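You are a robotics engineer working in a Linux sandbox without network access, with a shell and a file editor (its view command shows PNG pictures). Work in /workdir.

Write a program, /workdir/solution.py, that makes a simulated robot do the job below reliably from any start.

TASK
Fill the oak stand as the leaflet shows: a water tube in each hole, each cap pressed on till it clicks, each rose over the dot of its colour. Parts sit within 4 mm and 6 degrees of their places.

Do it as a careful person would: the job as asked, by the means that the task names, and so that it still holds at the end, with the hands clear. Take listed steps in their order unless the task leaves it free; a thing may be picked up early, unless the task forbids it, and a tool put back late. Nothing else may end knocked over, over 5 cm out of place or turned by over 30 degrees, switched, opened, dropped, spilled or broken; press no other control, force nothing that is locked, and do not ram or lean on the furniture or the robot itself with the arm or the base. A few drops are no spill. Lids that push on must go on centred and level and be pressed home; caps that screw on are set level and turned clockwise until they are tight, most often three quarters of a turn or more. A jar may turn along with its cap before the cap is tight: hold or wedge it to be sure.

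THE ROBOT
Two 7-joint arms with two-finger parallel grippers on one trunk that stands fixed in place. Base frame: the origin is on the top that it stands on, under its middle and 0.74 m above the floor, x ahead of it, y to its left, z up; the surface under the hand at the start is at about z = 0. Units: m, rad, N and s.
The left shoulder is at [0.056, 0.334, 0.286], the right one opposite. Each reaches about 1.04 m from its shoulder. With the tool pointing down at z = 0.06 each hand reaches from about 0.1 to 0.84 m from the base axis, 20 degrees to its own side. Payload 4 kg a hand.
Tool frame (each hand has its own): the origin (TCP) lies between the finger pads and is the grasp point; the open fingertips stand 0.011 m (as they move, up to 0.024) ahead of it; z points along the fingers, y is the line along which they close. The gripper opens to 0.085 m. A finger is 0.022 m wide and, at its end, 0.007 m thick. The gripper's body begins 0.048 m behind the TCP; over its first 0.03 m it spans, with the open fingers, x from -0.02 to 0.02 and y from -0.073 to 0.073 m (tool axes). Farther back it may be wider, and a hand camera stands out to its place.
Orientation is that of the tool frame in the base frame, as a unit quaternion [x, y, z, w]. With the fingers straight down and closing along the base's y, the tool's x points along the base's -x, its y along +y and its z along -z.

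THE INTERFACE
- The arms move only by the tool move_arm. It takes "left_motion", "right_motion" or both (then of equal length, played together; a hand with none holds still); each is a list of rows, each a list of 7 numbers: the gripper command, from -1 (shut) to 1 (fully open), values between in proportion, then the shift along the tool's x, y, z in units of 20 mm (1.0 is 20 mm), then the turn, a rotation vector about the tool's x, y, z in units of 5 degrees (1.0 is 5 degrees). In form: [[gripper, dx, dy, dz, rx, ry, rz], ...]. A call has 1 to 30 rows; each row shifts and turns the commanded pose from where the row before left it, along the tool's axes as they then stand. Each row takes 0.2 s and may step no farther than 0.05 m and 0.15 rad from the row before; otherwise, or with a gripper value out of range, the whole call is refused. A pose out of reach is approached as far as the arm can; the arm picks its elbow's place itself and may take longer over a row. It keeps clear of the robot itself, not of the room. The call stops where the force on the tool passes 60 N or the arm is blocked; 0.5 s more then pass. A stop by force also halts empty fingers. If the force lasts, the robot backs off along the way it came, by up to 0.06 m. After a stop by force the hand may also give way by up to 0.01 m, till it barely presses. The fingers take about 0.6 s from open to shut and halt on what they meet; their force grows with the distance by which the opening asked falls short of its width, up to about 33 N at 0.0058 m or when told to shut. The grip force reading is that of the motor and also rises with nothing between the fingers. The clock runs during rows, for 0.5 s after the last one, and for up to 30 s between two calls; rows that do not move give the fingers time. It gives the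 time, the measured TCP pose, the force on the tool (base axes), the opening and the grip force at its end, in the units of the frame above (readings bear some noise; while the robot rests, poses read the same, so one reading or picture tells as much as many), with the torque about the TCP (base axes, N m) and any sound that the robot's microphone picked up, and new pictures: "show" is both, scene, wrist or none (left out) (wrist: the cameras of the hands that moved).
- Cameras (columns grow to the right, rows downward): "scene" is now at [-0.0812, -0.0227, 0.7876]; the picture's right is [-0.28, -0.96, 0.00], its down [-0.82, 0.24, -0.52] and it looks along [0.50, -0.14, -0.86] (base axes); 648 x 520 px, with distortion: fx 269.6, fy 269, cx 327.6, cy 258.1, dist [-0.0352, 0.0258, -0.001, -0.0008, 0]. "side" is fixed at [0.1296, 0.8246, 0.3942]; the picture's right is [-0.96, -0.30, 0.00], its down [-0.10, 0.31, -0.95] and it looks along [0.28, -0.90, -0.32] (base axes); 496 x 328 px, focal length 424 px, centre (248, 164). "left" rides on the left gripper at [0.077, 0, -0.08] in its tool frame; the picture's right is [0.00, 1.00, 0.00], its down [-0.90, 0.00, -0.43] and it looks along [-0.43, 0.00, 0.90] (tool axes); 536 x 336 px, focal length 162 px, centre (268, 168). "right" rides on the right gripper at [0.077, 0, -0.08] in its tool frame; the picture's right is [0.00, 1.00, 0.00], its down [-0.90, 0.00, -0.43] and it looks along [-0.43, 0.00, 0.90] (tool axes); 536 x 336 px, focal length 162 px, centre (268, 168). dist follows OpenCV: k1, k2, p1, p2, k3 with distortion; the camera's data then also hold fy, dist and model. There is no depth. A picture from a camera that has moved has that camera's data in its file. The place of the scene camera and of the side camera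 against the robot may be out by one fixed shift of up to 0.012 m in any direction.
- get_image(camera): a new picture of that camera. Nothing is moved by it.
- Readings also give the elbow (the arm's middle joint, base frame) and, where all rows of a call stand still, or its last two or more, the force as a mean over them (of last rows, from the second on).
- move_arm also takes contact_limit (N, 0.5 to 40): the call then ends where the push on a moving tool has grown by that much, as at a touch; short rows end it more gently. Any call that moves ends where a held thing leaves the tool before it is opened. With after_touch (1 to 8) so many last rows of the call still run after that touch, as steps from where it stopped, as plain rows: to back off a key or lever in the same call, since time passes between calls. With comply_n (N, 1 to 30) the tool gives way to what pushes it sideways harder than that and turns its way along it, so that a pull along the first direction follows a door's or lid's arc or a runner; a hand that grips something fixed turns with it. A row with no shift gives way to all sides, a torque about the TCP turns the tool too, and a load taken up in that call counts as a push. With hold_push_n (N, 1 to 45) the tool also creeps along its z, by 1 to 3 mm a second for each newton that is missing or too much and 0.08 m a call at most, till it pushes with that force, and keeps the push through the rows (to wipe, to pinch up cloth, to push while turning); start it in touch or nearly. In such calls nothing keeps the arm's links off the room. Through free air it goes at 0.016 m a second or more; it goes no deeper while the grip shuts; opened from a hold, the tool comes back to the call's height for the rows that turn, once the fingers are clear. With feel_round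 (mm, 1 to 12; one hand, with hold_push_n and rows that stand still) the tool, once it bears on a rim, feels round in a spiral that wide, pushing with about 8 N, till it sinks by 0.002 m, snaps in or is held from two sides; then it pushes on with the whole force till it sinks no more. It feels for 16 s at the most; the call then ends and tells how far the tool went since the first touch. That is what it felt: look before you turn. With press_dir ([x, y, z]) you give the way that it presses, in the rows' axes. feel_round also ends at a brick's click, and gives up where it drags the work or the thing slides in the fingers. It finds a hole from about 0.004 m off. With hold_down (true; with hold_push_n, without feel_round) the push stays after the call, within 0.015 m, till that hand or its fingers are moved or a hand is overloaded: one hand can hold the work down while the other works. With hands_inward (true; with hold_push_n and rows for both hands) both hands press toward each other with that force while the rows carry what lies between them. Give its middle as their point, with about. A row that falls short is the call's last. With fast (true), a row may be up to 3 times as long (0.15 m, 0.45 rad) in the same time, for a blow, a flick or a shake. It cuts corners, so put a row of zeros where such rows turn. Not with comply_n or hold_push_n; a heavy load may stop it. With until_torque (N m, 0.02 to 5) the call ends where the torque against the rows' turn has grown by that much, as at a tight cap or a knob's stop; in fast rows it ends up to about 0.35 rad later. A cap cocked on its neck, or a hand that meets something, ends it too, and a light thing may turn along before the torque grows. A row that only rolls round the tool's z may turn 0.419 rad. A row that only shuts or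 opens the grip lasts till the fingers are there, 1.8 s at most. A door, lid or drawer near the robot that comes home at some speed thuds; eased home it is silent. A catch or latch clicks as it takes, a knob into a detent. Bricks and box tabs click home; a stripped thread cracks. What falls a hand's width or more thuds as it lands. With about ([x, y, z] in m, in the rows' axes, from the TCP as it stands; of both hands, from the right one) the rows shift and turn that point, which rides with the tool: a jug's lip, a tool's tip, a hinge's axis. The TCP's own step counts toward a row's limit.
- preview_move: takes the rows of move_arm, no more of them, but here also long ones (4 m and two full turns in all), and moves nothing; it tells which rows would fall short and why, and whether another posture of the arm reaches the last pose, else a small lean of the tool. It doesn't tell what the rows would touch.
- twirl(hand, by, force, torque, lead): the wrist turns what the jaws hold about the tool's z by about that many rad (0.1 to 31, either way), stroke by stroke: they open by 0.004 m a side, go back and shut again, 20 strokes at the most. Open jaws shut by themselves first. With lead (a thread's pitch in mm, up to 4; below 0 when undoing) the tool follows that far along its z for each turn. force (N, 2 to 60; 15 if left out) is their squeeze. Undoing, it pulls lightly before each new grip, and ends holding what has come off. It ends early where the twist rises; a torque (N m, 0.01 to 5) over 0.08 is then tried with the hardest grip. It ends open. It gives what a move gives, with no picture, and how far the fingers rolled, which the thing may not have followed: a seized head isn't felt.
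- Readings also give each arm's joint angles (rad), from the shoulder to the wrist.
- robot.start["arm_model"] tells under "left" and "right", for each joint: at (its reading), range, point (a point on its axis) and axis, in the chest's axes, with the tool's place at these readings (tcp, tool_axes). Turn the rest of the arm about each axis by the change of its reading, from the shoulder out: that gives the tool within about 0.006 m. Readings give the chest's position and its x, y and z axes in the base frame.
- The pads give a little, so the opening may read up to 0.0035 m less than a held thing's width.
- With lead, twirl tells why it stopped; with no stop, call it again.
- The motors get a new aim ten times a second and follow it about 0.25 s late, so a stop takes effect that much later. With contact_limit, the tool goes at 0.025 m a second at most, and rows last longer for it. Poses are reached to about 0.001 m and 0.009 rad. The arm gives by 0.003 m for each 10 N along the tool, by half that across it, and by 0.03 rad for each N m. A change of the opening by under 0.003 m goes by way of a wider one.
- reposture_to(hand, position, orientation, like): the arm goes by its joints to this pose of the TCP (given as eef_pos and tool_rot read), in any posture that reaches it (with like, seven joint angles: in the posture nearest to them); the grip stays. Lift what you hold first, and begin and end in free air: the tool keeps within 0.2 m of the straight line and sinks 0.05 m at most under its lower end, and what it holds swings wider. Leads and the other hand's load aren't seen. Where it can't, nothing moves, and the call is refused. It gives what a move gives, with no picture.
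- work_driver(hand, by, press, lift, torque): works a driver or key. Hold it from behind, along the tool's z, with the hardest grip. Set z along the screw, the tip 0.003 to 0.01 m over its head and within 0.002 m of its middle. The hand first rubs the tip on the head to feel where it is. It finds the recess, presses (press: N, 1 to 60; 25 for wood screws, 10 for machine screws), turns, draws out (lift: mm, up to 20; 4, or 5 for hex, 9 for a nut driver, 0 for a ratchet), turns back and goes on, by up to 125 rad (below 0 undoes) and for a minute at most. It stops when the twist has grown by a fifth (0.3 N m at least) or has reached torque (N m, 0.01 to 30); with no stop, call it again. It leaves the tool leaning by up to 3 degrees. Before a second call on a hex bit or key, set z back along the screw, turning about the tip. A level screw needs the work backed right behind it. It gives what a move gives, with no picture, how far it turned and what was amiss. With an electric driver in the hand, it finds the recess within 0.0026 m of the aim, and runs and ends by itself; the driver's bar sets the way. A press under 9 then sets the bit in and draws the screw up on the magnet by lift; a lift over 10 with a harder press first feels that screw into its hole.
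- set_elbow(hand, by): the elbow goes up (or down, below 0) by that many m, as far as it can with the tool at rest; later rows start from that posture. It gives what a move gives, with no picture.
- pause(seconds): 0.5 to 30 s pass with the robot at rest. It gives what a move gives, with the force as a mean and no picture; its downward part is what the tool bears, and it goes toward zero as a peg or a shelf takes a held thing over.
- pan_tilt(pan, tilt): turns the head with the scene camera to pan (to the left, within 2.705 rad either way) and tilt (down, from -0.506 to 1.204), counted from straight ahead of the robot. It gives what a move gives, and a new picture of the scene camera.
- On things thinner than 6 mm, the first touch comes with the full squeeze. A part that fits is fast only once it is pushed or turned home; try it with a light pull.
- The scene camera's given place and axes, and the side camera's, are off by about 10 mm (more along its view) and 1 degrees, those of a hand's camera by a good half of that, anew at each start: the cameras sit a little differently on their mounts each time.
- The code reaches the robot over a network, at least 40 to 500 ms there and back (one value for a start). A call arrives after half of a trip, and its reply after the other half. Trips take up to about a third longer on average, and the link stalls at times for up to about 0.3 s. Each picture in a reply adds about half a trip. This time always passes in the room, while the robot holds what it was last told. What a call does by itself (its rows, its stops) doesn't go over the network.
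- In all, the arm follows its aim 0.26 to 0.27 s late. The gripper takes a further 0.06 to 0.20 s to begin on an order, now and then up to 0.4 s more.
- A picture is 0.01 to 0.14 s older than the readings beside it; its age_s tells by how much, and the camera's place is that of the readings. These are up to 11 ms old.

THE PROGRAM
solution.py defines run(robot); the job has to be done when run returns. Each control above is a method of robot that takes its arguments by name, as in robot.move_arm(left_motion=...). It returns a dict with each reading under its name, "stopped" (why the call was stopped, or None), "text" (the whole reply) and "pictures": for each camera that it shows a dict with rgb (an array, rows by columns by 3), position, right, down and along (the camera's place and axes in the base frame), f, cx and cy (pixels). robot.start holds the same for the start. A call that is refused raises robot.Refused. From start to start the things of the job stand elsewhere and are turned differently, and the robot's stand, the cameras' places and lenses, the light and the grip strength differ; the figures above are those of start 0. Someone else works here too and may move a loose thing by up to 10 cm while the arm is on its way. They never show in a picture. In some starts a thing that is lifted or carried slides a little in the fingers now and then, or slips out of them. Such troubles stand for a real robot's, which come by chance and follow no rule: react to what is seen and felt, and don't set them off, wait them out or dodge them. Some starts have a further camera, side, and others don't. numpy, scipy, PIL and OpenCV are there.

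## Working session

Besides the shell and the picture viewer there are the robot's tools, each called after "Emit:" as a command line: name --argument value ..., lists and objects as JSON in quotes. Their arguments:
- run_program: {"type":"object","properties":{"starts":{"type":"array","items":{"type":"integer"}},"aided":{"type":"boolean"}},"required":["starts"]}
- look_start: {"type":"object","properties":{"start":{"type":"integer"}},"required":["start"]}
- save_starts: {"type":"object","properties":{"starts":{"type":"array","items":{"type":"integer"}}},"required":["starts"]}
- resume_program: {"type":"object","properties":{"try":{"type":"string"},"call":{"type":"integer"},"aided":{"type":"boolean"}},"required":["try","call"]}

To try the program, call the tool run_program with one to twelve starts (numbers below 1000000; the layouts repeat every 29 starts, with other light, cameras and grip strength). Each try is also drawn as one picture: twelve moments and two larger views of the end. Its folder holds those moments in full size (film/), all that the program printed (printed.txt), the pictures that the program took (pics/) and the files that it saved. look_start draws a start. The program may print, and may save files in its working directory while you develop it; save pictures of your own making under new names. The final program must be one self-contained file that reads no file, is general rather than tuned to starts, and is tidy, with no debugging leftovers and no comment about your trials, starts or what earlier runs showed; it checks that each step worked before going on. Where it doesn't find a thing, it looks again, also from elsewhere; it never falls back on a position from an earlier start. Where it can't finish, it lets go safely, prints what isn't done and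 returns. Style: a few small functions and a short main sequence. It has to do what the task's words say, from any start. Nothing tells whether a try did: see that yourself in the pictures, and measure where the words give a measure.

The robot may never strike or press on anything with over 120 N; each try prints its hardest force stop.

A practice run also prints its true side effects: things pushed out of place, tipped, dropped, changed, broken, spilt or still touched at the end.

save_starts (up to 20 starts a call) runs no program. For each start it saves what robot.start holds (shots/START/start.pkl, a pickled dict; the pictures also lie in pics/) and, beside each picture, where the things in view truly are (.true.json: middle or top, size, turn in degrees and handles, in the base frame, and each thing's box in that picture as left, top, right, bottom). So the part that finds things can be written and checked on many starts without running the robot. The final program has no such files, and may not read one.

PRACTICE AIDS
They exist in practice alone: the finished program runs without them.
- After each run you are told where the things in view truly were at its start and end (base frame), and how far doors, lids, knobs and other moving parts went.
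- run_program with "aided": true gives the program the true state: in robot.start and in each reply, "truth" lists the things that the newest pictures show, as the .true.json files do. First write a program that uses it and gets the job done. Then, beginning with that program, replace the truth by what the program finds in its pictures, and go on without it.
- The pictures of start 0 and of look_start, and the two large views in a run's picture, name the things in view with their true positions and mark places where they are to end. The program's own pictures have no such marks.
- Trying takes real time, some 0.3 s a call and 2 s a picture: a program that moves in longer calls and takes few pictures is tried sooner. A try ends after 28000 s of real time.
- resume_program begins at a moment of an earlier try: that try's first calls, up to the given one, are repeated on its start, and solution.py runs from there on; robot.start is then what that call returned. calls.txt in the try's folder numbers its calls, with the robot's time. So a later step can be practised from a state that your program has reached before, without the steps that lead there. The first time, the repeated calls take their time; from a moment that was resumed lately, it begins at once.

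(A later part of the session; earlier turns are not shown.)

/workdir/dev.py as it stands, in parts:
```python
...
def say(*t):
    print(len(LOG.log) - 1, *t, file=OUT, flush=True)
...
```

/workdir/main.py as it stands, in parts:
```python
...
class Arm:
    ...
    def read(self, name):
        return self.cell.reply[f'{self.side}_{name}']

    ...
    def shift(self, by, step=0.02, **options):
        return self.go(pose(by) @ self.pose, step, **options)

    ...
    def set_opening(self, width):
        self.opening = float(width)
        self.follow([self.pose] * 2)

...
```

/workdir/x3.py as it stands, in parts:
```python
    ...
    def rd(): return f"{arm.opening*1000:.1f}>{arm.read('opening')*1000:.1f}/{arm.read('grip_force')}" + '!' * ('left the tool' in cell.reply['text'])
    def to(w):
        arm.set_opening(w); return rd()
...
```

```bash
cd /workdir && sed -n 800,1120p main.py; cat x2.py; cat mk.py; cat dev.py
```

```text
def pick(cell, kind, part, hole):
    """Takes up the part; gives the arm and the part's pose in its hand."""
    if kind is TUBE and part[2, 2] < 0.7:
        part = open_end_up(cell, part)
    arm, roll, tilt = approach(cell, kind, part, hole)
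    views = [arm.look()]
    seen = look_again(kind, part, views)
    if angle(seen[:3, 2], part[:3, 2]) < 45:
        arm.opening = kind.opening
        arm.go(pose(Z * 0.035) @ grip_pose(kind, seen, roll, tilt))
        views.append(arm.look())
        seen = look_again(kind, seen, views)
    if kind is CAP and not is_upright(seen, views[-1]):
        turn_cap(cell, seen, hole)
        raise Setback('the cap had to be turned')
    return arm, lift(arm, kind, seen, grip_pose(kind, seen, roll, tilt))


def lift(arm, kind, part, hand):
    """Goes down to the grip, closes and lifts; gives the part's pose in the hand."""
    arm.go(pose(Z * 0.03) @ hand)
    if not arm.shift(Z * (hand[2, 3] - arm.pose[2, 3]), 0.005, contact_limit=4):
        blocked = arm.pose[2, 3] - hand[2, 3] > 0.005
        arm.shift(Z * (0.05 if blocked else 0.002))
        if blocked:
            raise Setback(f'the fingers met something beside the {kind.name}')
    squeeze_gently(arm) if kind is ROSE else arm.set_opening(0)
    hold = inv(arm.pose) @ part
    hold[1, 3] -= put(hold, Z * kind.grip)[1]
    if not holding(arm, kind):
        arm.set_opening(kind.opening)
    arm.load, arm.taken_at = [(kind, hold)], arm.pose
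    arm.shift(Z * 0.06, 0.012)
    if not holding(arm, kind):
        raise Setback(f'the {kind.name} did not come up')
    return hold


def turn_cap(cell, cap, hole):
    """Takes a cap that lies on its side or upside down to a free spot and tips it over, a quarter turn at a time."""
    arm, hold = pick(cell, ASKEW_CAP, cap, hole)
    tilt = np.degrees(np.arcsin(arm.pose[2, 0]))
    spots = ground(0.012, 0.03).reshape(-1, 3)
    spots = sorted(spots[box_distance(cell.boxes()[1:], spots) > 0.055], key=lambda spot: norm(spot - [0.35, 0, 0]))
    lows = np.array([hand_pose(spot, yaw, tilt - np.copysign(90, tilt)) @ pose(-middle(CAP, hold))
                     for spot, yaw in product(spots[:12], range(0, 360, 30))])
    if not arm.visit(pose(Z * 0.04) @ lows[arm.clearance(pose(Z * 0.012) @ lows, alone=True) > 0.006]):
        raise Setback('there is no room to turn the cap')
    tipped = set_down(arm) @ hold
    if cap[2, 2] > 0.7:
        centre = middle(CAP, tipped) * [1, 1, 0] + 0.012 * Z
        turn_cap(cell, axis_pose(centre, -tipped[:3, 2] * [1, 1, 0]) @ pose(-Z * CAP.grip), hole)


def set_down(arm):
    """Lowers the load until it touches, lets go and rises; gives the tool's pose at letting go."""
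    arm.shift(-Z * 0.06, 0.005, contact_limit=3)
    arm.set_opening(arm.load[0][0].opening)
    arm.load, at = [], arm.pose
    arm.shift(Z * 0.06)
    return at


# ---------------------------------------------------------------- setting in

def load_spheres(kind, hold):
    radius, z = np.transpose(kind.bulk)
    stations = np.linspace(radius[0], z[-1] - min(radius[-1], z[-1] / 2), 9)
    return np.column_stack([put(hold, stations[:, None] * Z), np.interp(stations, z, radius)])


def watch(arm, point, sides, elevation=25, leeway=75):
    """Brings the hand's camera to see the point from about one of these sides; False if there is no such place."""
    boxes, options = arm.cell.boxes(), []
    for side, distance in product(range(0, 360, 15), (0.16, 0.19, 0.23, 0.27)):
        eye = point + distance * (heading(side) * np.cos(np.radians(elevation)) + Z * np.sin(np.radians(elevation)))
        off = abs(wrap(np.subtract(sides, side))).min()
        cost = off / 20 + distance * 15 + max(-arm.sign * heading(side)[1], 0) * 3
        if off < leeway and not hidden(boxes, eye, point + 0.02 * unit(eye - point)):
            for tilt, roll in product((30, 45, 60), (-np.pi / 2, np.pi / 2)):
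                goal = hand_pose(eye, side, tilt) @ pose(turn=Z * roll) @ pose(-arm.camera.mount[:3, 3])
                options.append((cost + tilt / 60 + max(0.06 - arm.comfort([goal])[0], 0) * 30, goal))
    return arm.visit([goal for _, goal in sorted(options, key=lambda option: option[0])], 0.015)


def carry(arm, kind, hole, hold):
    """Brings the part over its hole."""
    paths = (arm.route(over, [seated]) for _, over, seated in places(arm, kind, hole, hold)[:12])
    path = next((path for path in paths if path), None)
    if not (path and arm.follow(path) and holding(arm, kind)):
        raise Setback(f'the {kind.name} did not get to the stand')


def mouth_of(cell, kind, hole, views):
    """The middle of the opening that takes the part, with z along the way in."""
    if kind is not CAP:
        return cell.seat(kind, hole) @ pose(Z * (kind.entry - kind.seat))
    tube, shares = seated_pose(cell, TUBE, hole, views)
    return (tube if shares.min() > 0.5 else cell.seat(TUBE, hole)) @ pose(Z * kind.entry)


def seated_pose(cell, kind, hole, views):
    if kind is TUBE:
        return measure(TUBE, cell.seat(TUBE, hole), views, (0.001, 0.001, 0.002, 0.04, 0.04, 0), 0.02, (0.043, 1))
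    return fit(lathe(CAP.profile), cell.seat(CAP, hole), views, (0.003, 0.003, 0.002, 0, 0, 0), (0.002, 1),
               reaches=(6, 4, 2, 2))


def observers(arm, kind, hold, turn):
    """The hands whose cameras see the carried part; the other hand comes to look from its side."""
    foot = put(arm.pose, hold[:3, 3])
    own = bearing((arm.pose @ arm.camera.mount)[:3, 3] - foot) + turn
    point = foot + Z * (0.025 if kind is ROSE else -0.01)
    return [arm] + [arm.other] * watch(arm.other, point, (own - kind.apart, own + kind.apart))


def line_up(arm, kind, hole, hold, eyes, least):
    """Measures the part in the hand and moves it over its opening; gives the hold and, if that worked, the opening."""
    slack = (0.004, 0.002, 0.004, 0.15, 0.2, 0) if kind is ROSE else (0.004, 0.0005, 0.004, 0.02, 0.2, 0)
    for _ in range(4):
        views = [eye.look() for eye in eyes]
        part, shares = measure(kind, arm.pose @ aligned_to_fingers(hold), views, slack, kind.grip, (-1, 0.095))
        if not holding(arm, kind):
            raise Setback(f'the {kind.name} slipped out')
        if shares.min() < least:
            break
        hold, mouth = inv(arm.pose) @ part, mouth_of(arm.cell, kind, hole, views)
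        goal = aligned(part, mouth @ pose(Z * HOVER))
        if norm(goal[:3, 3] - part[:3, 3]) < 0.008 and angle(goal[:3, 2], part[:3, 2]) < 4:
            return hold, mouth
        if arm.clearance([goal @ inv(hold)], alone=True)[0] < 0 or not arm.go(goal @ inv(hold)):
            break
    return hold, None


def aligned_to_fingers(hold):
    """The hold rolled about the part's axis so that its y is along the fingers' line of closing."""
    return hold @ pose(turn=Z * np.radians(bearing(hold[1, :3]) - 90))


def push_in(arm, kind, hold, mouth):
    """Lowers the part into its opening; True if it went all the way, and a cap clicked."""
    above = aligned(arm.pose @ hold, mouth @ pose(Z * 0.006))
    arm.go(above @ inv(hold), 0.012)
    arm.settle(hold[:3, 3], above[:3, 3])

    def left_to_go():
        return put(inv(mouth) @ arm.pose, hold[:3, 3])[2] + kind.entry - kind.seat

    for force in kind.pushes:
        arm.shift(-mouth[:3, 2] * (left_to_go() + kind.beyond), 0.005, contact_limit=force)
        done = 'snap' in arm.cell.reply['text'] if kind is CAP else left_to_go() < 0.008
        if done or left_to_go() > kind.entry - kind.seat - 0.003:
            break
    return done


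def set_in(arm, kind, hole, hold):
    """Sets the carried part in, stands it upright and lets go."""
    cell = arm.cell
    for turn, least in ((0, 0.5), (30, 0.45), (-30, 0.4), (15, 0.3), (-15, 0.2)):
        eyes = observers(arm, kind, hold, turn)
        hold, mouth = line_up(arm, kind, hole, hold, eyes, least)
        if mouth is not None:
            if push_in(arm, kind, hold, mouth):
                break
            arm.shift(Z * (mouth[2, 3] + HOVER - put(arm.pose, hold[:3, 3])[2]), 0.01)
    else:
        raise Setback(f'the {kind.name} did not go in')
    seat = cell.seat(kind, hole)
    upright = aligned(arm.pose @ hold, pose(Z * (put(arm.pose, hold[:3, 3])[2] - seat[2, 3])) @ seat)
    arm.go(upright @ inv(hold), 0.004)
    arm.settle(put(hold, Z * kind.grip), put(upright, Z * kind.grip))
    arm.set_opening(kind.opening)
    arm.go(arm.pose @ pose(-Z * 0.05))
    if not is_seated(cell, kind, hole, [eyes[-1].look()]):
        raise Setback(f'the {kind.name} did not stay in place')


def is_seated(cell, kind, hole, views):
    seat = cell.seat(kind, hole)
    if kind is ROSE:
        above_cap = ROSE.marks[(ROSE.marks[:, 2] > 0.085) & (ROSE.marks[:, 3] > 0)]
        return likeness(above_cap * [1, 1, 1, 1, 9], seat[None, :3, :3], seat[None, :3, 3], views).min() > 0.75
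    part, shares = seated_pose(cell, kind, hole, views)
    return shares.max() > 0.62 and abs(part[2, 3] - seat[2, 3]) < 0.004


def inspect(cell, kind, hole):
    """Looks from two sides whether the part is in its place after all; a cap that is there is pressed home."""
    seat = cell.seat(kind, hole)
    for arm in cell.arms:
        arm.other.park()
        if watch(arm, middle(kind, seat), [arm.sign * 35]) and is_seated(cell, kind, hole, [arm.look()]):
            return kind is not CAP or press(arm, put(seat, Z * CAP.bulk[-1][1]))
    return False


def press(arm, point):
    """Presses on the point from above with the shut fingers; True if they met it."""
    arm.opening = 0.
    if not arm.visit([hand_pose(point + Z * (fingertip(0) + 0.015), yaw) for yaw in range(0, 360, 30)], 0.005):
        return False
    met = not arm.shift(-Z * 0.022, 0.003, contact_limit=8)
    arm.shift(Z * 0.05)
    arm.set_opening(0.085)
    return met


# ---------------------------------------------------------------- the job

def next_part(cell, kind, hole):
    """Takes the loose part for this hole off the list."""
    for k, (other, part, colour) in enumerate(cell.loose):
        if other is kind and (colour is None or norm(cell.dots - colour, axis=1).argmin() == hole):
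            return cell.loose.pop(k)[1]
    raise Setback(f'no {kind.name} was seen')


def let_go(arm):
    """Sets down what the hand may still hold where it was taken from, and opens the hand."""
    if arm.load and holding(arm, arm.load[0][0]):
        arm.visit([pose(Z * 0.06) @ arm.taken_at], 0)
        set_down(arm)
    arm.opening, arm.load = 0.085, []


def fill(cell, kind, hole):
    """Does one step at one hole, looking round anew after each setback; False if it cannot be done."""
    for attempt in range(8):
        carried = False
        try:
            arm, hold = pick(cell, kind, next_part(cell, kind, hole), hole)
            carried = True
            carry(arm, kind, hole, hold)
            set_in(arm, kind, hole, hold)
            return True
        except Setback as setback:
            print(f'hole {hole + 1}: {setback}')
        finally:
            for arm in cell.arms:
                let_go(arm)
        if carried and inspect(cell, kind, hole):
            return True
        take_stock(cell, overviews(cell, 0.04 * (-1) ** attempt))
    return False


def work(cell):
    for step, kind in enumerate(STEPS):
        if kind is CAP and min(cell.filled) == step:
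            take_stock(cell, overviews(cell))
        for hole in range(5):
            if cell.filled[hole] == step and fill(cell, kind, hole):
                cell.filled[hole] += 1


def run(robot):
    cell = Cell(robot)
    try:
        cell.left.park()
        get_bearings(cell)
        work(cell)
    except Setback as setback:
        print(setback)
    for arm in cell.arms:
        arm.park()
    for hole, count in enumerate(cell.filled):
        for kind in STEPS[count:]:
            print(f'not done: the {kind.name} of hole {hole + 1} from the left')

def experiment(cell):
    arm = cell.right
    cell.left.park()
    roses = [t for t in cell.robot.start['truth'] if 'rose' in t['name']]
    def rd(): return f"{arm.opening*1000:.1f}>{arm.read('opening')*1000:.1f}/{arm.read('grip_force')}" + '!' * ('left the tool' in cell.reply['text'])
    def to(w):
        arm.set_opening(w); return rd()
    def touch():
        out = []
        while arm.read('grip_force') < 1 and arm.opening > 0.02: out.append(to(arm.opening - 0.00305))
        return out[-2:]
    for k, (t, side) in enumerate(zip(roses, (-0.4, 0.8, 1.2, -0.2, 3.1))):
        axis = heading(t['yaw'] + 90 - (0, 2, 0, 0, 1)[k]) * np.sin(np.radians(93.5)) + Z * np.cos(np.radians(93.5))
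        c = np.array(t['centre']) + Y * side / 1000; c[2] = 0.0263
        part = axis_pose(c - axis * 0.095, axis)
        hand = grip_pose(ROSE, part, 0, -90)
        arm.opening = 0.052
        arm.go(pose(Z * (0.1 if k == 0 else 0.05)) @ hand, 0.04); arm.go(pose(Z * 0.01) @ hand, 0.02)
        if not arm.shift(Z * (hand[2, 3] - arm.pose[2, 3]), 0.005, contact_limit=4): arm.shift(Z * 0.002)
        say(k, 'z', mm(arm.pose[2, 3]), *trial(arm, k, to, touch, rd))
        to(0.052); arm.shift(Z * 0.05)
import argparse,pickle,base64
p=argparse.ArgumentParser(); p.add_argument('--resume',nargs=2); p.add_argument('--max',type=int,default=3); p.add_argument('--stop',type=int,default=0); p.add_argument('--extra'); a=p.parse_args()
res=None
if a.resume: res=base64.b64encode(pickle.dumps(pickle.load(open(f'runs/{a.resume[0]}/states.pkl','rb'))[int(a.resume[1])])).decode()
s=open('main.py').read()+open('dev.py').read()+f'\nMAX_SETBACKS={a.max}\nSTOP_AT={a.stop}\nRESUME={res!r}\n'+(open(a.extra).read() if a.extra else '')
compile(s,'solution.py','exec'); open('solution.py','w').write(s)


class Logged:
    def __init__(self, robot):
        self.robot, self.start, self.Refused, self.log = robot, robot.start, robot.Refused, []
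        self.keep('start', {}, robot.start)
    def keep(self, name, args, reply):
        r = dict(reply)
        r['pictures'] = {c: {k: v for k, v in p.items() if k != 'rgb'} for c, p in reply.get('pictures', {}).items()}
        self.log.append((name, args, r))
    def __getattr__(self, name):
        def call(**args):
            try: reply = getattr(self.robot, name)(**args)
            except self.Refused as e:
                say('REFUSED', name, str(e)[:200]); raise
            self.keep(name, args, reply)
            if name != 'preview_move':
                extra = [l[:150] for l in reply['text'].split('\n') if not l.startswith(('left_', 'right_', 'chest', 'head', 'time', 'pictures', 'left joints', 'right joints'))]
                if extra: say('    .', name, extra)
            return reply
        return call

def say(*t):
    print(len(LOG.log) - 1, *t, file=OUT, flush=True)
def mm(v): return np.round(np.asarray(v) * 1000, 1)
def ps(T): return f'{mm(T[:3,3])} lean {angle(T[:3,2],Z):.1f}@{bearing(T[:3,2]):.0f}'
def truth_near(kind, T):
    c = put(T, Z * kind.bulk[-1][1] / 2)
    for n, a, r in LOG.log[:-4:-1]:
        ts = [t for t in r.get('truth') or [] if {'tube': 'water', 'cap': 'cap', 'rose': 'single'}[kind.name] in t['name']]
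        if ts:
            t = min(ts, key=lambda t: norm(t['centre'] - c))
            return f"err {mm(c - t['centre'])} true tilt {t['tilt']}"
    return ''
def spy(name, after):
    f = globals()[name]
    def g(*a, **k):
        r = f(*a, **k); after(r, *a, **k); return r
    globals()[name] = g
spy('measure', lambda r, kind, guess, views, slack, pivot, *a: say('  measure', kind.name, ps(r[0]), 'moved', mm((inv(guess) @ r[0] @ pose(Z * pivot))[:3, 3] - Z * pivot), 'turned %.1f' % angle(guess[:3, 2], r[0][:3, 2]), r[1].round(2), truth_near(kind, r[0])))
MEAS = []
spy('measure', lambda r, kind, guess, views, slack, pivot, shown=(-1, 1): MEAS.append((kind.name, guess, [v.i for v in views], slack, pivot, shown, r)))
_look = Arm.look
def _look2(self):
    v = _look(self); v.i = len(LOG.log) - 1; return v
Arm.look = _look2
spy('fit', lambda r, *a, **k: say('CALIB', r[1].round(2), [(mm((inv(c.given) @ c.mount)[:3, 3]), np.degrees(turn_of(inv(c.given) @ c.mount)).round(2)) for c in k['cameras']]) if k.get('cameras') else None)
spy('seated_pose', lambda r, cell, kind, hole, views: say('  seated', kind.name, mm((r[0] @ pose(Z * kind.bulk[-1][1]))[:3, 3] - put(cell.seat(kind, hole), Z * kind.bulk[-1][1])), r[1].round(2), truth_near(kind, r[0])))
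spy('approach', lambda r, cell, kind, part, hole: say('PICK', kind.name, hole, r[0].side, r[1:], ps(part), 't=%.0f' % cell.reply['time']))
spy('pick', lambda r, *a: say('  picked', mm(r[0].read('opening')), r[0].read('grip_force')))
spy('carry', lambda r, arm, *a: say('  carried', mm(arm.pose[:3, 3]), 'cam', round(bearing(arm.pose[:3, 0])), mm(arm.read('opening')), arm.read('grip_force'), np.round(arm.read('joint angles'), 1)))
spy('watch', lambda r, arm, point, sides, *a: say('  watch', r, arm.side, round(bearing((arm.pose @ arm.camera.mount)[:3, 3] - point)), 'wanted', np.round(sides), 'dist', mm(norm((arm.pose @ arm.camera.mount)[:3, 3] - point)), 'tilt', round(angle(arm.pose[:3, 2], -Z)), np.round(arm.read('joint angles'), 1)))
spy('push_in', lambda r, arm, kind, hold, mouth: say('  push', r, 'foot', mm(put(arm.pose, hold[:3, 3]) - mouth[:3, 3]), 'F', arm.read('force')))
spy('is_seated', lambda r, cell, kind, hole, views: say('  is_seated', r, truth_near(kind, cell.seat(kind, hole))))
spy('take_stock', lambda r, cell, views: len(cell.dots) and say('STOCK', len(views), *[f'{k.name[0]}{np.rint(middle(k, p) * 1000).astype(int).tolist()}' + ('L' if p[2, 2] < 0.7 and k is not ROSE else '') + (f'{norm(cell.dots - c, axis=1).argmin()}/{norm(cell.dots - c, axis=1).min():.2f}' if c is not None else '') for k, p, c in cell.loose]))
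spy('get_bearings', lambda r, cell: say('STAND', ps(cell.stand), cell.dots.astype(float).round(2).tolist()))
spy('hollowness', lambda r, *a: say('  hollow %.2f' % r))
spy('look_again', lambda r, kind, part, views: say('  look_again', ps(r), truth_near(kind, r)) if r[2, 2] < 0.7 and kind is not ROSE else None)
spy('set_down', lambda r, arm: say('  set_down', mm(r[:3, 3])))
_init = Setback.__init__
class Enough(BaseException): pass
SETBACKS = []
def _setback(self, *a):
    say('SETBACK', *a); _init(self, *a); SETBACKS.append(a)
    if len(SETBACKS) > MAX_SETBACKS: raise Enough()
Setback.__init__ = _setback

KINDS = {k.name: k for k in STEPS}
STATES = {}
def snapshot(cell):
    STATES[len(LOG.log) - 1] = dict(stand=cell.stand, dots=cell.dots, furniture=list(cell.furniture), filled=list(cell.filled),
        loose=[(k.name, p, c) for k, p, c in cell.loose],
        arms={a.side: dict({k: v for k, v in vars(a).items() if k not in ('cell', 'camera', 'load')}, camera=dict(vars(a.camera))) for a in cell.arms})
def restore(robot, st):
    cell = Cell.__new__(Cell)
    cell.robot, cell.reply = robot, robot.start
    cell.stand, cell.dots, cell.furniture, cell.filled = st['stand'], st['dots'], st['furniture'], list(st['filled'])
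    cell.loose = [(KINDS[k], p, c) for k, p, c in st['loose']]
    for side, d in st['arms'].items():
        a = Arm.__new__(Arm); vars(a).update(d); a.cell, a.load = cell, []
        a.camera = Camera.__new__(Camera); vars(a.camera).update(d['camera']); setattr(cell, side, a)
    cell.arms = cell.left, cell.right
    return cell
_fill = fill
def fill(cell, kind, hole):
    snapshot(cell); say('STATE', cell.filled, 't=%.0f' % cell.reply['time'], 'cpu %.0f' % __import__('time').process_time())
    if STOP_AT and sum(cell.filled) >= STOP_AT: raise Enough()
    return _fill(cell, kind, hole)

_run = run
def run(robot):
    import pickle, base64
    global LOG, OUT
    np.set_printoptions(suppress=True, linewidth=200)
    OUT = open('out.txt', 'w')
    LOG = Logged(robot)
    try:
        if 'experiment' in globals():
            experiment(restore(LOG, pickle.loads(base64.b64decode(RESUME))) if RESUME else Cell(LOG))
        elif RESUME:
            cell = restore(LOG, pickle.loads(base64.b64decode(RESUME)))
            work(cell)
            for arm in cell.arms: arm.park()
        else:
            _run(LOG)
    except Enough:
        print('stopped early')
    finally:
        pickle.dump(LOG.log, open('log.pkl', 'wb')); pickle.dump(STATES, open('states.pkl', 'wb')); pickle.dump(MEAS, open('meas.pkl', 'wb'))
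```

```bash
cd /workdir && ls runs | tail -30; for d in runs/02[6-9]*; do echo "== $d"; grep " z " $d/out.txt | cut -c1-260; grep -i -E "broke" $d/printed.txt $d/*.txt 2>/dev/null | head -3 | cut -c1-200; done; cat x3.py | tail -12; ls runs/029_start15
```

```text
013_start103
013_start104
014_start0
015_start0
016_start0
017_start0
018_start0
019_start14
019_start19
019_start26
019_start8
020_start0
021_start3
022_start14
022_start8
023_start14
024_start1
024_start15
024_start8
024_start9
025_start1
025_start15
025_start8
025_start9
026_start15
027_start15
028_start14
028_start15
029_start14
029_start15
== runs/026_start15
== runs/027_start15
== runs/028_start14
36 0 z 32.5 45.9>46.0/0.1 42.9>43.7/1.2! 42.2>42.6/1.0 42.2>42.6/0.7! 42.2>43.0/0.9 42.2>42.8/0.5 42.2>43.1/0.2 42.2>42.1/0.4 42.2>42.5/1.6 42.2>42.7/0.8 42.2>42.7/0.9 42.2>42.8/0.2 42.2>42.1/0.4 42.2>42.0/0.3 42.2>42.3/0.2 42.2>42.2/0.2
71 1 z 32.4 49.0>49.8/0.4 45.9>45.9/2.1 44.4>44.9/0.7 44.4>45.3/0.2 44.4>43.8/0.4 44.4>44.1/0.1 44.4>44.3/0.2 44.4>44.4/0.5 44.4>44.2/0.1 44.4>44.4/0.0 44.4>44.3/0.1 44.4>44.5/0.0 44.4>44.8/0.0 44.4>44.6/0.1 44.4>44.3/0.1 44.4>44.2/0.1
109 2 z 37.3 42.9>43.0/0.0 39.8>40.0/12.0 38.5>38.8/1.6 38.5>39.1/0.6 38.5>39.1/0.6 38.5>38.8/1.7 38.5>39.6/1.0 38.5>39.3/0.5 38.5>39.3/0.1 38.5>38.8/1.6 38.5>39.0/1.5 38.5>38.8/0.5 38.5>39.1/0.9 38.5>38.7/1.6 38.5>39.1/1.1 38.5>39.0/0.6
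147 3 z 37.4 42.9>43.3/0.1 39.8>40.5/4.4 39.0>40.3/4.2 39.0>40.7/4.0 39.0>40.7/4.8 39.0>40.8/4.2 39.0>40.9/3.5 39.0>40.7/3.8 39.0>40.8/3.9 39.0>40.7/4.3 39.0>40.7/4.1 39.0>40.9/3.9 39.0>40.9/4.1 39.0>40.9/3.3 39.0>40.8/4.2 39.0>40.7/3.8
187 4 z 37.1 36.8>36.9/0.8 33.7>34.4/2.0! 32.9>34.0/3.1! 32.9>33.6/1.6! 32.9>33.5/1.1! 32.9>33.6/0.3 32.9>33.5/1.0 32.9>33.2/1.5 32.9>33.6/0.9 32.9>33.7/0.6 32.9>33.2/1.8 32.9>33.4/1.2 32.9>33.3/0.8 32.9>33.1/1.6 32.9>33.7/1.1 32.9>33.4/0.7
== runs/028_start15
36 0 z 33.9 45.9>45.9/0.0 42.9>44.6/4.9 43.1>44.4/2.5 43.1>44.6/2.4 43.1>44.0/5.0 43.1>44.1/4.7 43.1>43.7/4.9 43.1>44.9/3.8 43.1>44.0/2.6 43.1>44.0/4.3 43.1>45.1/0.0! 43.1>43.7/0.2! 43.1>43.9/0.2 43.1>43.7/0.4 43.1>43.8/0.3 43.1>42.8/0.6
70 1 z 34.2 49.0>49.1/1.0 47.6>47.5/0.9 47.6>47.7/0.7 47.6>47.7/0.1 47.6>47.8/0.1 47.6>48.2/0.3 47.6>48.1/0.8 47.6>47.9/0.2 47.6>47.7/0.2 47.6>48.0/0.3 47.6>47.9/0.1 47.6>48.1/0.3 47.6>47.8/0.1 47.6>48.0/0.6 47.6>48.3/0.1
108 2 z 36.9 42.9>43.3/0.2 39.8>38.4/30.3 36.9>38.6/8.9 36.9>39.3/8.2 36.9>38.9/7.7 36.9>38.7/8.2 36.9>38.9/7.8 36.9>38.9/8.9 36.9>38.8/8.9 36.9>39.0/8.2 36.9>38.6/8.0 36.9>39.2/6.6 36.9>39.0/7.8 36.9>38.8/7.7 36.9>38.5/8.8 36.9>38.8/8.2
142 3 z 34.7 49.0>49.6/1.2 48.1>48.3/0.2 48.1>48.3/0.0 48.1>48.8/0.0 48.1>48.9/0.0 48.1>48.7/0.1 48.1>48.9/0.3 48.1>48.5/0.0 48.1>48.2/0.0 48.1>48.7/0.0 48.1>48.5/0.0 48.1>48.3/0.2 48.1>48.5/0.0 48.1>48.3/0.0 48.1>48.3/0.2
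181 4 z 36.3 39.8>39.7/0.1 36.8>37.4/2.2 35.9>36.8/2.6 35.9>36.7/2.5 35.9>35.9/0.3! 35.9>36.4/0.4 35.9>36.4/0.5 35.9>36.2/0.5 35.9>36.1/0.1 35.9>36.3/0.1 35.9>36.0/0.1 35.9>36.0/0.9 35.9>36.1/0.0 35.9>36.2/0.7 35.9>36.3/0.7 35.9>36.7/0.3
== runs/029_start14
9 0 z 33.0 0.0>32.7/29.8 0.0>31.3/31.7 0.0>29.5/33.1 0.0>29.5/33.1
18 1 z 34.6 33.0>37.6/18.2 33.0>37.6/18.0 33.0>37.6/17.3 33.0>37.6/17.2
27 2 z 33.7 35.0>39.0/15.3 35.0>39.0/15.0 35.0>38.4/13.1 35.0>38.1/12.6
37 3 z 37.2 33.5>38.0/16.3 33.5>38.0/16.5 33.5>38.0/15.9 33.5>38.0/17.0
47 4 z 37.3 31.0>34.5/12.2 31.0>34.5/12.6 31.0>34.5/12.5 31.0>34.5/12.5
== runs/029_start15
9 0 z 33.0 0.0>32.9/35.9 0.0>31.3/31.4 0.0>31.3/30.4 0.0>31.3/30.7
19 1 z 37.0 33.0>37.0/19.1 33.0>37.0/19.1 33.0>37.0/19.6 33.0>37.0/19.0
28 2 z 35.1 35.0>38.4/15.5 35.0>38.4/15.6 35.0>38.4/14.7 35.0>38.4/15.8
37 3 z 34.6 33.5>37.1/16.0 33.5>37.1/17.5 33.5>37.1/12.5 33.5>37.1/12.8
46 4 z 35.1 31.0>34.2/14.0 31.0>34.2/14.0 31.0>34.2/13.9 31.0>34.2/12.8
        arm.opening = 0.052
        arm.go(pose(Z * (0.1 if k == 0 else 0.05)) @ hand, 0.04); arm.go(pose(Z * 0.01) @ hand, 0.02)
        if not arm.shift(Z * (hand[2, 3] - arm.pose[2, 3]), 0.005, contact_limit=4): arm.shift(Z * 0.002)
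        say(k, 'z', mm(arm.pose[2, 3]), *trial(arm, k, to, touch, rd))
        to(0.052); arm.shift(Z * 0.05)

def trial(arm, k, to, touch, rd):
    out = [to((0, 0.033, 0.035, 0.0335, 0.031)[k])]
    arm.follow([arm.pose] * 3); out.append(rd())
    arm.shift(Z * 0.03, 0.01); out.append(rd())
    arm.shift(-Z * 0.029, 0.01); out.append(rd())
    return out
calls.txt
film
film.png
log.pkl
meas.pkl
out.txt
pics
printed.txt
solution.py
states.pklgrep: runs/026_start15/out.txt: No such file or directory
grep: runs/027_start15/out.txt: No such file or directory
```

```bash
cd /workdir && cp x2.py x3.py && cat >> x3.py <<'E'

FM = []
def trial(arm, k, to, touch, rd):
    W = (0.041, 0.0388, 0.0392, 0.0388, 0.0355)[k]
    out = [to(W - 10 * 0.0083 / FM[0])]
    arm.shift(Z * 0.03, 0.01); out.append(rd())
    arm.shift(-Z * 0.029, 0.01); out.append(rd())
    return out
_exp = experiment
def experiment(cell):
    cell.right.set_opening(0); FM.append(max(cell.right.read('grip_force'), 20)); say('0 z FMAX', cell.right.read('grip_force'), cell.right.read('opening'))
    cell.left.set_opening(0); say('0 z FMAXleft', cell.left.read('grip_force'))
    _exp(cell)
E
python3 mk.py --extra x3.py
```

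```text
(no output)
```

Emit:
run_program --starts '[0,1,3,6,8,9,14,15]' --aided true

```text
start 0: the program ran to its end; ended at 80 s after 50 calls; force stops 0; side effects: none; picture: runs/030_start0/film.png
truly, at the start (base frame, m): water tube middle [0.23, 0.304, 0.045], turned -92.0 degrees; single rose middle [0.435, -0.399, 0.027], turned -69.0 degrees; water tube middle [0.228, 0.248, 0.045], turned -92.0 degrees; single rose middle [0.353, -0.188, 0.026], turned -62.0 degrees; water tube middle [0.225, 0.193, 0.045], turned -92.0 degrees; single rose middle [0.462, -0.468, 0.027], turned -67.0 degrees; water tube middle [0.285, 0.274, 0.045], turned -92.0 degrees; single rose middle [0.382, -0.262, 0.027], turned -70.0 degrees; water tube middle [0.282, 0.218, 0.045], turned -92.0 degrees; single rose middle [0.408, -0.33, 0.029], turned -65.0 degrees; pierced cap middle [0.165, 0.078, 0.007], turned 11.0 degrees; pierced cap middle [0.438, 0.048, 0.007], turned 144.0 degrees; pierced cap middle [0.354, 0.212, 0.007], turned 131.0 degrees; pierced cap middle [0.152, 0.278, 0.007], turned 107.0 degrees; pierced cap middle [0.268, -0.052, 0.007], turned 12.0 degrees; stem rest middle [0.415, -0.328, 0.018], turned -69.0 degrees
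truly, at the end (base frame, m): water tube middle [0.23, 0.304, 0.045], turned -92.0 degrees; single rose middle [0.436, -0.4, 0.027], turned -69.0 degrees; water tube middle [0.228, 0.248, 0.045], turned -92.0 degrees; single rose middle [0.352, -0.188, 0.026], turned -62.0 degrees; water tube middle [0.225, 0.193, 0.045], turned -92.0 degrees; single rose middle [0.461, -0.469, 0.027], turned -67.0 degrees; water tube middle [0.285, 0.274, 0.045], turned -92.0 degrees; single rose middle [0.382, -0.263, 0.027], turned -70.0 degrees; water tube middle [0.282, 0.218, 0.045], turned -92.0 degrees; single rose middle [0.408, -0.332, 0.029], turned -66.0 degrees; pierced cap middle [0.165, 0.078, 0.007], turned 11.0 degrees; pierced cap middle [0.438, 0.048, 0.007], turned 144.0 degrees; pierced cap middle [0.354, 0.212, 0.007], turned 131.0 degrees; pierced cap middle [0.152, 0.278, 0.007], turned 107.0 degrees; pierced cap middle [0.268, -0.052, 0.007], turned 12.0 degrees; stem rest middle [0.415, -0.328, 0.018], turned -69.0 degrees

start 1: the program ran to its end; ended at 80 s after 48 calls; force stops 0; side effects: none; picture: runs/030_start1/film.png
truly, at the start (base frame, m): water tube middle [0.258, 0.391, 0.045], turned -84.0 degrees; single rose middle [0.429, -0.288, 0.027], turned -79.0 degrees; water tube middle [0.264, 0.335, 0.045], turned -84.0 degrees; single rose middle [0.384, -0.066, 0.026], turned -72.0 degrees; water tube middle [0.27, 0.279, 0.045], turned -84.0 degrees; single rose middle [0.443, -0.361, 0.027], turned -77.0 degrees; water tube middle [0.317, 0.369, 0.045], turned -84.0 degrees; single rose middle [0.4, -0.144, 0.027], turned -80.0 degrees; water tube middle [0.323, 0.313, 0.045], turned -84.0 degrees; single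 rose middle [0.414, -0.215, 0.029], turned -75.0 degrees; pierced cap middle [0.142, 0.331, 0.007], turned -116.0 degrees; pierced cap middle [0.404, 0.211, 0.01], turned -163.0 degrees; pierced cap middle [0.384, 0.309, 0.007], turned -8.0 degrees; pierced cap middle [0.401, 0.078, 0.01], turned -90.0 degrees; pierced cap middle [0.353, 0.032, 0.007], turned 135.0 degrees; leaflet middle [0.554, 0.268, 0.133], turned -89.0 degrees
truly, at the end (base frame, m): water tube middle [0.258, 0.391, 0.045], turned -84.0 degrees; single rose middle [0.427, -0.288, 0.027], turned -79.0 degrees; water tube middle [0.264, 0.335, 0.045], turned -84.0 degrees; single rose middle [0.383, -0.065, 0.026], turned -72.0 degrees; water tube middle [0.27, 0.279, 0.045], turned -84.0 degrees; single rose middle [0.44, -0.361, 0.027], turned -76.0 degrees; water tube middle [0.317, 0.369, 0.045], turned -84.0 degrees; single rose middle [0.399, -0.144, 0.027], turned -79.0 degrees; water tube middle [0.323, 0.313, 0.045], turned -84.0 degrees; single rose middle [0.418, -0.223, 0.029], turned -71.0 degrees; pierced cap middle [0.142, 0.331, 0.007], turned -116.0 degrees; pierced cap middle [0.404, 0.211, 0.01], turned -163.0 degrees; pierced cap middle [0.384, 0.309, 0.007], turned -8.0 degrees; pierced cap middle [0.401, 0.078, 0.01], turned -90.0 degrees; pierced cap middle [0.353, 0.032, 0.007], turned 135.0 degrees; stem rest middle [0.421, -0.214, 0.018], turned -79.0 degrees

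start 3: the program ran to its end; ended at 73 s after 48 calls; force stops 0; side effects: none; picture: runs/030_start3/film.png
truly, at the start (base frame, m): water tube middle [0.291, 0.354, 0.045], turned -86.0 degrees; single rose middle [0.359, -0.416, 0.027], turned -107.0 degrees; water tube middle [0.295, 0.298, 0.045], turned -86.0 degrees; single rose middle [0.427, -0.2, 0.026], turned -101.0 degrees; water tube middle [0.299, 0.242, 0.045], turned -86.0 degrees; single rose middle [0.337, -0.487, 0.027], turned -106.0 degrees; water tube middle [0.349, 0.33, 0.045], turned -86.0 degrees; single rose middle [0.403, -0.277, 0.027], turned -109.0 degrees; water tube middle [0.353, 0.274, 0.045], turned -86.0 degrees; single rose middle [0.381, -0.346, 0.029], turned -104.0 degrees; pierced cap middle [0.218, 0.352, 0.007], turned 115.0 degrees; pierced cap middle [0.225, 0.403, 0.007], turned -134.0 degrees; pierced cap middle [0.46, 0.391, 0.007], turned 19.0 degrees; pierced cap middle [0.417, 0.254, 0.007], turned 46.0 degrees; pierced cap middle [0.219, 0.104, 0.007], turned -29.0 degrees; leaflet middle [0.602, 0.185, 0.133], turned -88.0 degrees
truly, at the end (base frame, m): water tube middle [0.291, 0.354, 0.045], turned -86.0 degrees; single rose middle [0.36, -0.412, 0.027], turned -106.0 degrees; water tube middle [0.295, 0.298, 0.045], turned -86.0 degrees; single rose middle [0.428, -0.199, 0.026], turned -100.0 degrees; water tube middle [0.299, 0.242, 0.045], turned -86.0 degrees; single rose middle [0.337, -0.486, 0.027], turned -106.0 degrees; water tube middle [0.349, 0.33, 0.045], turned -86.0 degrees; single rose middle [0.402, -0.277, 0.027], turned -111.0 degrees; water tube middle [0.353, 0.274, 0.045], turned -86.0 degrees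; single rose middle [0.381, -0.348, 0.029], turned -106.0 degrees; pierced cap middle [0.218, 0.352, 0.007], turned 115.0 degrees; pierced cap middle [0.225, 0.403, 0.007], turned -134.0 degrees; pierced cap middle [0.46, 0.391, 0.007], turned 19.0 degrees; pierced cap middle [0.417, 0.254, 0.007], turned 46.0 degrees; pierced cap middle [0.219, 0.104, 0.007], turned -29.0 degrees; stem rest middle [0.389, -0.346, 0.018], turned -107.0 degrees

start 6: the program ran to its end; ended at 69 s after 46 calls; force stops 0; side effects: none; picture: runs/030_start6/film.png
truly, at the start (base frame, m): water tube middle [0.26, 0.251, 0.045], turned -85.0 degrees; single rose middle [0.417, -0.439, 0.027], turned -109.0 degrees; water tube middle [0.265, 0.195, 0.045], turned -85.0 degrees; single rose middle [0.49, -0.224, 0.026], turned -102.0 degrees; water tube middle [0.269, 0.139, 0.045], turned -85.0 degrees; single rose middle [0.393, -0.509, 0.027], turned -107.0 degrees; water tube middle [0.319, 0.228, 0.045], turned -85.0 degrees; single rose middle [0.464, -0.3, 0.027], turned -110.0 degrees; water tube middle [0.323, 0.172, 0.045], turned -85.0 degrees; single rose middle [0.441, -0.369, 0.029], turned -105.0 degrees; pierced cap middle [0.128, 0.078, 0.007], turned -63.0 degrees; pierced cap middle [0.097, 0.183, 0.007], turned -63.0 degrees; pierced cap middle [0.419, 0.034, 0.007], turned 91.0 degrees; pierced cap middle [0.388, 0.174, 0.007], turned 171.0 degrees; pierced cap middle [0.323, 0.324, 0.007], turned 42.0 degrees; leaflet middle [0.56, 0.069, 0.133], turned -89.0 degrees
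truly, at the end (base frame, m): water tube middle [0.26, 0.251, 0.045], turned -85.0 degrees; single rose middle [0.419, -0.439, 0.027], turned -110.0 degrees; water tube middle [0.265, 0.195, 0.045], turned -85.0 degrees; single rose middle [0.488, -0.221, 0.027], turned -101.0 degrees; water tube middle [0.269, 0.139, 0.045], turned -85.0 degrees; single rose middle [0.395, -0.507, 0.027], turned -107.0 degrees; water tube middle [0.319, 0.228, 0.045], turned -85.0 degrees; single rose middle [0.464, -0.298, 0.027], turned -111.0 degrees; water tube middle [0.323, 0.172, 0.045], turned -85.0 degrees; single rose middle [0.443, -0.369, 0.029], turned -107.0 degrees; pierced cap middle [0.128, 0.078, 0.007], turned -63.0 degrees; pierced cap middle [0.097, 0.183, 0.007], turned -63.0 degrees; pierced cap middle [0.419, 0.034, 0.007], turned 91.0 degrees; pierced cap middle [0.388, 0.174, 0.007], turned 171.0 degrees; pierced cap middle [0.323, 0.324, 0.007], turned 42.0 degrees; stem rest middle [0.449, -0.369, 0.018], turned -109.0 degrees

start 8: the program ran to its end; ended at 71 s after 48 calls; force stops 0; side effects: none; picture: runs/030_start8/film.png
truly, at the start (base frame, m): water tube middle [0.175, 0.329, 0.045], turned -96.0 degrees; single rose middle [0.343, -0.382, 0.027], turned -95.0 degrees; water tube middle [0.169, 0.274, 0.045], turned -96.0 degrees; single rose middle [0.364, -0.157, 0.026], turned -88.0 degrees; water tube middle [0.164, 0.218, 0.045], turned -96.0 degrees; single rose middle [0.336, -0.456, 0.027], turned -94.0 degrees; water tube middle [0.228, 0.296, 0.045], turned -96.0 degrees; single rose middle [0.357, -0.237, 0.027], turned -97.0 degrees; water tube middle [0.222, 0.24, 0.045], turned -96.0 degrees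; single rose middle [0.35, -0.309, 0.029], turned -92.0 degrees; pierced cap middle [0.012, 0.138, 0.007], turned 14.0 degrees; pierced cap middle [0.324, 0.245, 0.007], turned 130.0 degrees; pierced cap middle [0.284, 0.186, 0.007], turned -14.0 degrees; pierced cap middle [0.063, 0.401, 0.007], turned -88.0 degrees; pierced cap middle [0.317, 0.299, 0.007], turned -24.0 degrees; leaflet middle [0.467, 0.116, 0.133], turned -90.0 degrees
truly, at the end (base frame, m): water tube middle [0.175, 0.329, 0.045], turned -96.0 degrees; single rose middle [0.344, -0.381, 0.027], turned -94.0 degrees; water tube middle [0.169, 0.274, 0.045], turned -96.0 degrees; single rose middle [0.364, -0.156, 0.026], turned -88.0 degrees; water tube middle [0.164, 0.218, 0.045], turned -96.0 degrees; single rose middle [0.335, -0.456, 0.027], turned -93.0 degrees; water tube middle [0.228, 0.296, 0.045], turned -96.0 degrees; single rose middle [0.355, -0.236, 0.027], turned -97.0 degrees; water tube middle [0.222, 0.24, 0.045], turned -96.0 degrees; single rose middle [0.35, -0.311, 0.029], turned -93.0 degrees; pierced cap middle [0.012, 0.138, 0.007], turned 14.0 degrees; pierced cap middle [0.324, 0.245, 0.007], turned 130.0 degrees; pierced cap middle [0.284, 0.186, 0.007], turned -14.0 degrees; pierced cap middle [0.063, 0.401, 0.007], turned -88.0 degrees; pierced cap middle [0.317, 0.299, 0.007], turned -24.0 degrees; stem rest middle [0.357, -0.309, 0.018], turned -95.0 degrees

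start 9: the program ran to its end; ended at 91 s after 48 calls; force stops 0; side effects: none; picture: runs/030_start9/film.png
truly, at the start (base frame, m): water tube middle [0.229, 0.291, 0.045], turned -94.0 degrees; single rose middle [0.261, -0.454, 0.027], turned -101.0 degrees; water tube middle [0.225, 0.235, 0.045], turned -94.0 degrees; single rose middle [0.304, -0.232, 0.026], turned -94.0 degrees; water tube middle [0.221, 0.18, 0.045], turned -94.0 degrees; single rose middle [0.246, -0.527, 0.027], turned -100.0 degrees; water tube middle [0.283, 0.259, 0.045], turned -94.0 degrees; single rose middle [0.289, -0.311, 0.027], turned -103.0 degrees; water tube middle [0.279, 0.204, 0.045], turned -94.0 degrees; single rose middle [0.275, -0.382, 0.029], turned -98.0 degrees; pierced cap middle [0.341, 0.215, 0.007], turned 27.0 degrees; pierced cap middle [0.116, -0.022, 0.007], turned 74.0 degrees; pierced cap middle [0.211, 0.025, 0.007], turned 92.0 degrees; pierced cap middle [0.072, 0.167, 0.007], turned -45.0 degrees; pierced cap middle [0.337, -0.143, 0.007], turned -34.0 degrees; leaflet middle [0.52, 0.096, 0.133], turned -88.0 degrees
truly, at the end (base frame, m): water tube middle [0.229, 0.291, 0.045], turned -94.0 degrees; single rose middle [0.259, -0.457, 0.027], turned -102.0 degrees; water tube middle [0.225, 0.235, 0.045], turned -94.0 degrees; single rose middle [0.304, -0.236, 0.026], turned -95.0 degrees; water tube middle [0.221, 0.18, 0.045], turned -94.0 degrees; single rose middle [0.245, -0.531, 0.027], turned -101.0 degrees; water tube middle [0.283, 0.259, 0.045], turned -94.0 degrees; single rose middle [0.289, -0.314, 0.027], turned -104.0 degrees; water tube middle [0.279, 0.204, 0.045], turned -94.0 degrees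; single rose middle [0.275, -0.384, 0.029], turned -97.0 degrees; pierced cap middle [0.341, 0.215, 0.007], turned 27.0 degrees; pierced cap middle [0.116, -0.022, 0.007], turned 74.0 degrees; pierced cap middle [0.211, 0.025, 0.007], turned 92.0 degrees; pierced cap middle [0.072, 0.167, 0.007], turned -45.0 degrees; pierced cap middle [0.337, -0.143, 0.007], turned -34.0 degrees; stem rest middle [0.281, -0.386, 0.018], turned -101.0 degrees

start 14: the program ran to its end; ended at 71 s after 46 calls; force stops 0; side effects: none; picture: runs/030_start14/film.png
truly, at the start (base frame, m): water tube middle [0.311, 0.277, 0.045], turned -71.0 degrees; single rose middle [0.36, -0.487, 0.027], turned -100.0 degrees; water tube middle [0.329, 0.224, 0.045], turned -71.0 degrees; single rose middle [0.401, -0.264, 0.026], turned -94.0 degrees; water tube middle [0.347, 0.171, 0.045], turned -71.0 degrees; single rose middle [0.346, -0.56, 0.027], turned -99.0 degrees; water tube middle [0.373, 0.268, 0.045], turned -71.0 degrees; single rose middle [0.387, -0.343, 0.027], turned -102.0 degrees; water tube middle [0.391, 0.215, 0.045], turned -71.0 degrees; single rose middle [0.374, -0.414, 0.029], turned -97.0 degrees; pierced cap middle [0.428, -0.171, 0.007], turned 28.0 degrees; pierced cap middle [0.213, 0.083, 0.007], turned -96.0 degrees; pierced cap middle [0.648, -0.241, 0.007], turned -126.0 degrees; pierced cap middle [0.268, 0.115, 0.007], turned -109.0 degrees; pierced cap middle [0.334, -0.11, 0.007], turned -149.0 degrees; leaflet middle [0.623, 0.09, 0.133], turned -89.0 degrees
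truly, at the end (base frame, m): water tube middle [0.311, 0.277, 0.045], turned -71.0 degrees; single rose middle [0.362, -0.484, 0.027], turned -100.0 degrees; water tube middle [0.329, 0.224, 0.045], turned -71.0 degrees; single rose middle [0.4, -0.264, 0.026], turned -94.0 degrees; water tube middle [0.347, 0.171, 0.045], turned -71.0 degrees; single rose middle [0.345, -0.56, 0.027], turned -99.0 degrees; water tube middle [0.373, 0.268, 0.045], turned -71.0 degrees; single rose middle [0.387, -0.343, 0.027], turned -102.0 degrees; water tube middle [0.391, 0.215, 0.045], turned -71.0 degrees; single rose middle [0.374, -0.415, 0.029], turned -97.0 degrees; pierced cap middle [0.428, -0.171, 0.007], turned 28.0 degrees; pierced cap middle [0.213, 0.083, 0.007], turned -96.0 degrees; pierced cap middle [0.648, -0.241, 0.007], turned -126.0 degrees; pierced cap middle [0.268, 0.115, 0.007], turned -109.0 degrees; pierced cap middle [0.334, -0.11, 0.007], turned -149.0 degrees; stem rest middle [0.381, -0.415, 0.018], turned -100.0 degrees

start 15: the program ran to its end; ended at 70 s after 46 calls; force stops 0; side effects: none; picture: runs/030_start15/film.png
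truly, at the start (base frame, m): water tube middle [0.341, 0.429, 0.045], turned -94.0 degrees; single rose middle [0.47, -0.284, 0.027], turned -100.0 degrees; water tube middle [0.337, 0.373, 0.045], turned -94.0 degrees; single rose middle [0.509, -0.061, 0.026], turned -93.0 degrees; water tube middle [0.333, 0.317, 0.045], turned -94.0 degrees; single rose middle [0.457, -0.357, 0.027], turned -99.0 degrees; water tube middle [0.395, 0.397, 0.045], turned -94.0 degrees; single rose middle [0.496, -0.14, 0.027], turned -101.0 degrees; water tube middle [0.391, 0.342, 0.045], turned -94.0 degrees; single rose middle [0.483, -0.211, 0.029], turned -97.0 degrees; pierced cap middle [0.201, 0.353, 0.007], turned 159.0 degrees; pierced cap middle [0.485, 0.029, 0.007], turned 47.0 degrees; pierced cap middle [0.428, 0.254, 0.007], turned -1.0 degrees; pierced cap middle [0.339, 0.087, 0.011], turned -17.0 degrees; pierced cap middle [0.139, 0.325, 0.007], turned 48.0 degrees; leaflet middle [0.588, 0.29, 0.133], turned -84.0 degrees
truly, at the end (base frame, m): water tube middle [0.341, 0.429, 0.045], turned -94.0 degrees; single rose middle [0.47, -0.283, 0.027], turned -99.0 degrees; water tube middle [0.337, 0.373, 0.045], turned -94.0 degrees; single rose middle [0.508, -0.061, 0.026], turned -93.0 degrees; water tube middle [0.333, 0.317, 0.045], turned -94.0 degrees; single rose middle [0.457, -0.359, 0.027], turned -99.0 degrees; water tube middle [0.395, 0.397, 0.045], turned -94.0 degrees; single rose middle [0.494, -0.141, 0.027], turned -102.0 degrees; water tube middle [0.391, 0.342, 0.045], turned -94.0 degrees; single rose middle [0.483, -0.213, 0.029], turned -97.0 degrees; pierced cap middle [0.201, 0.353, 0.007], turned 159.0 degrees; pierced cap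 middle [0.485, 0.029, 0.007], turned 47.0 degrees; pierced cap middle [0.428, 0.254, 0.007], turned -1.0 degrees; pierced cap middle [0.339, 0.087, 0.011], turned -17.0 degrees; pierced cap middle [0.139, 0.325, 0.007], turned 48.0 degrees; stem rest middle [0.49, -0.212, 0.018], turned -100.0 degrees
```

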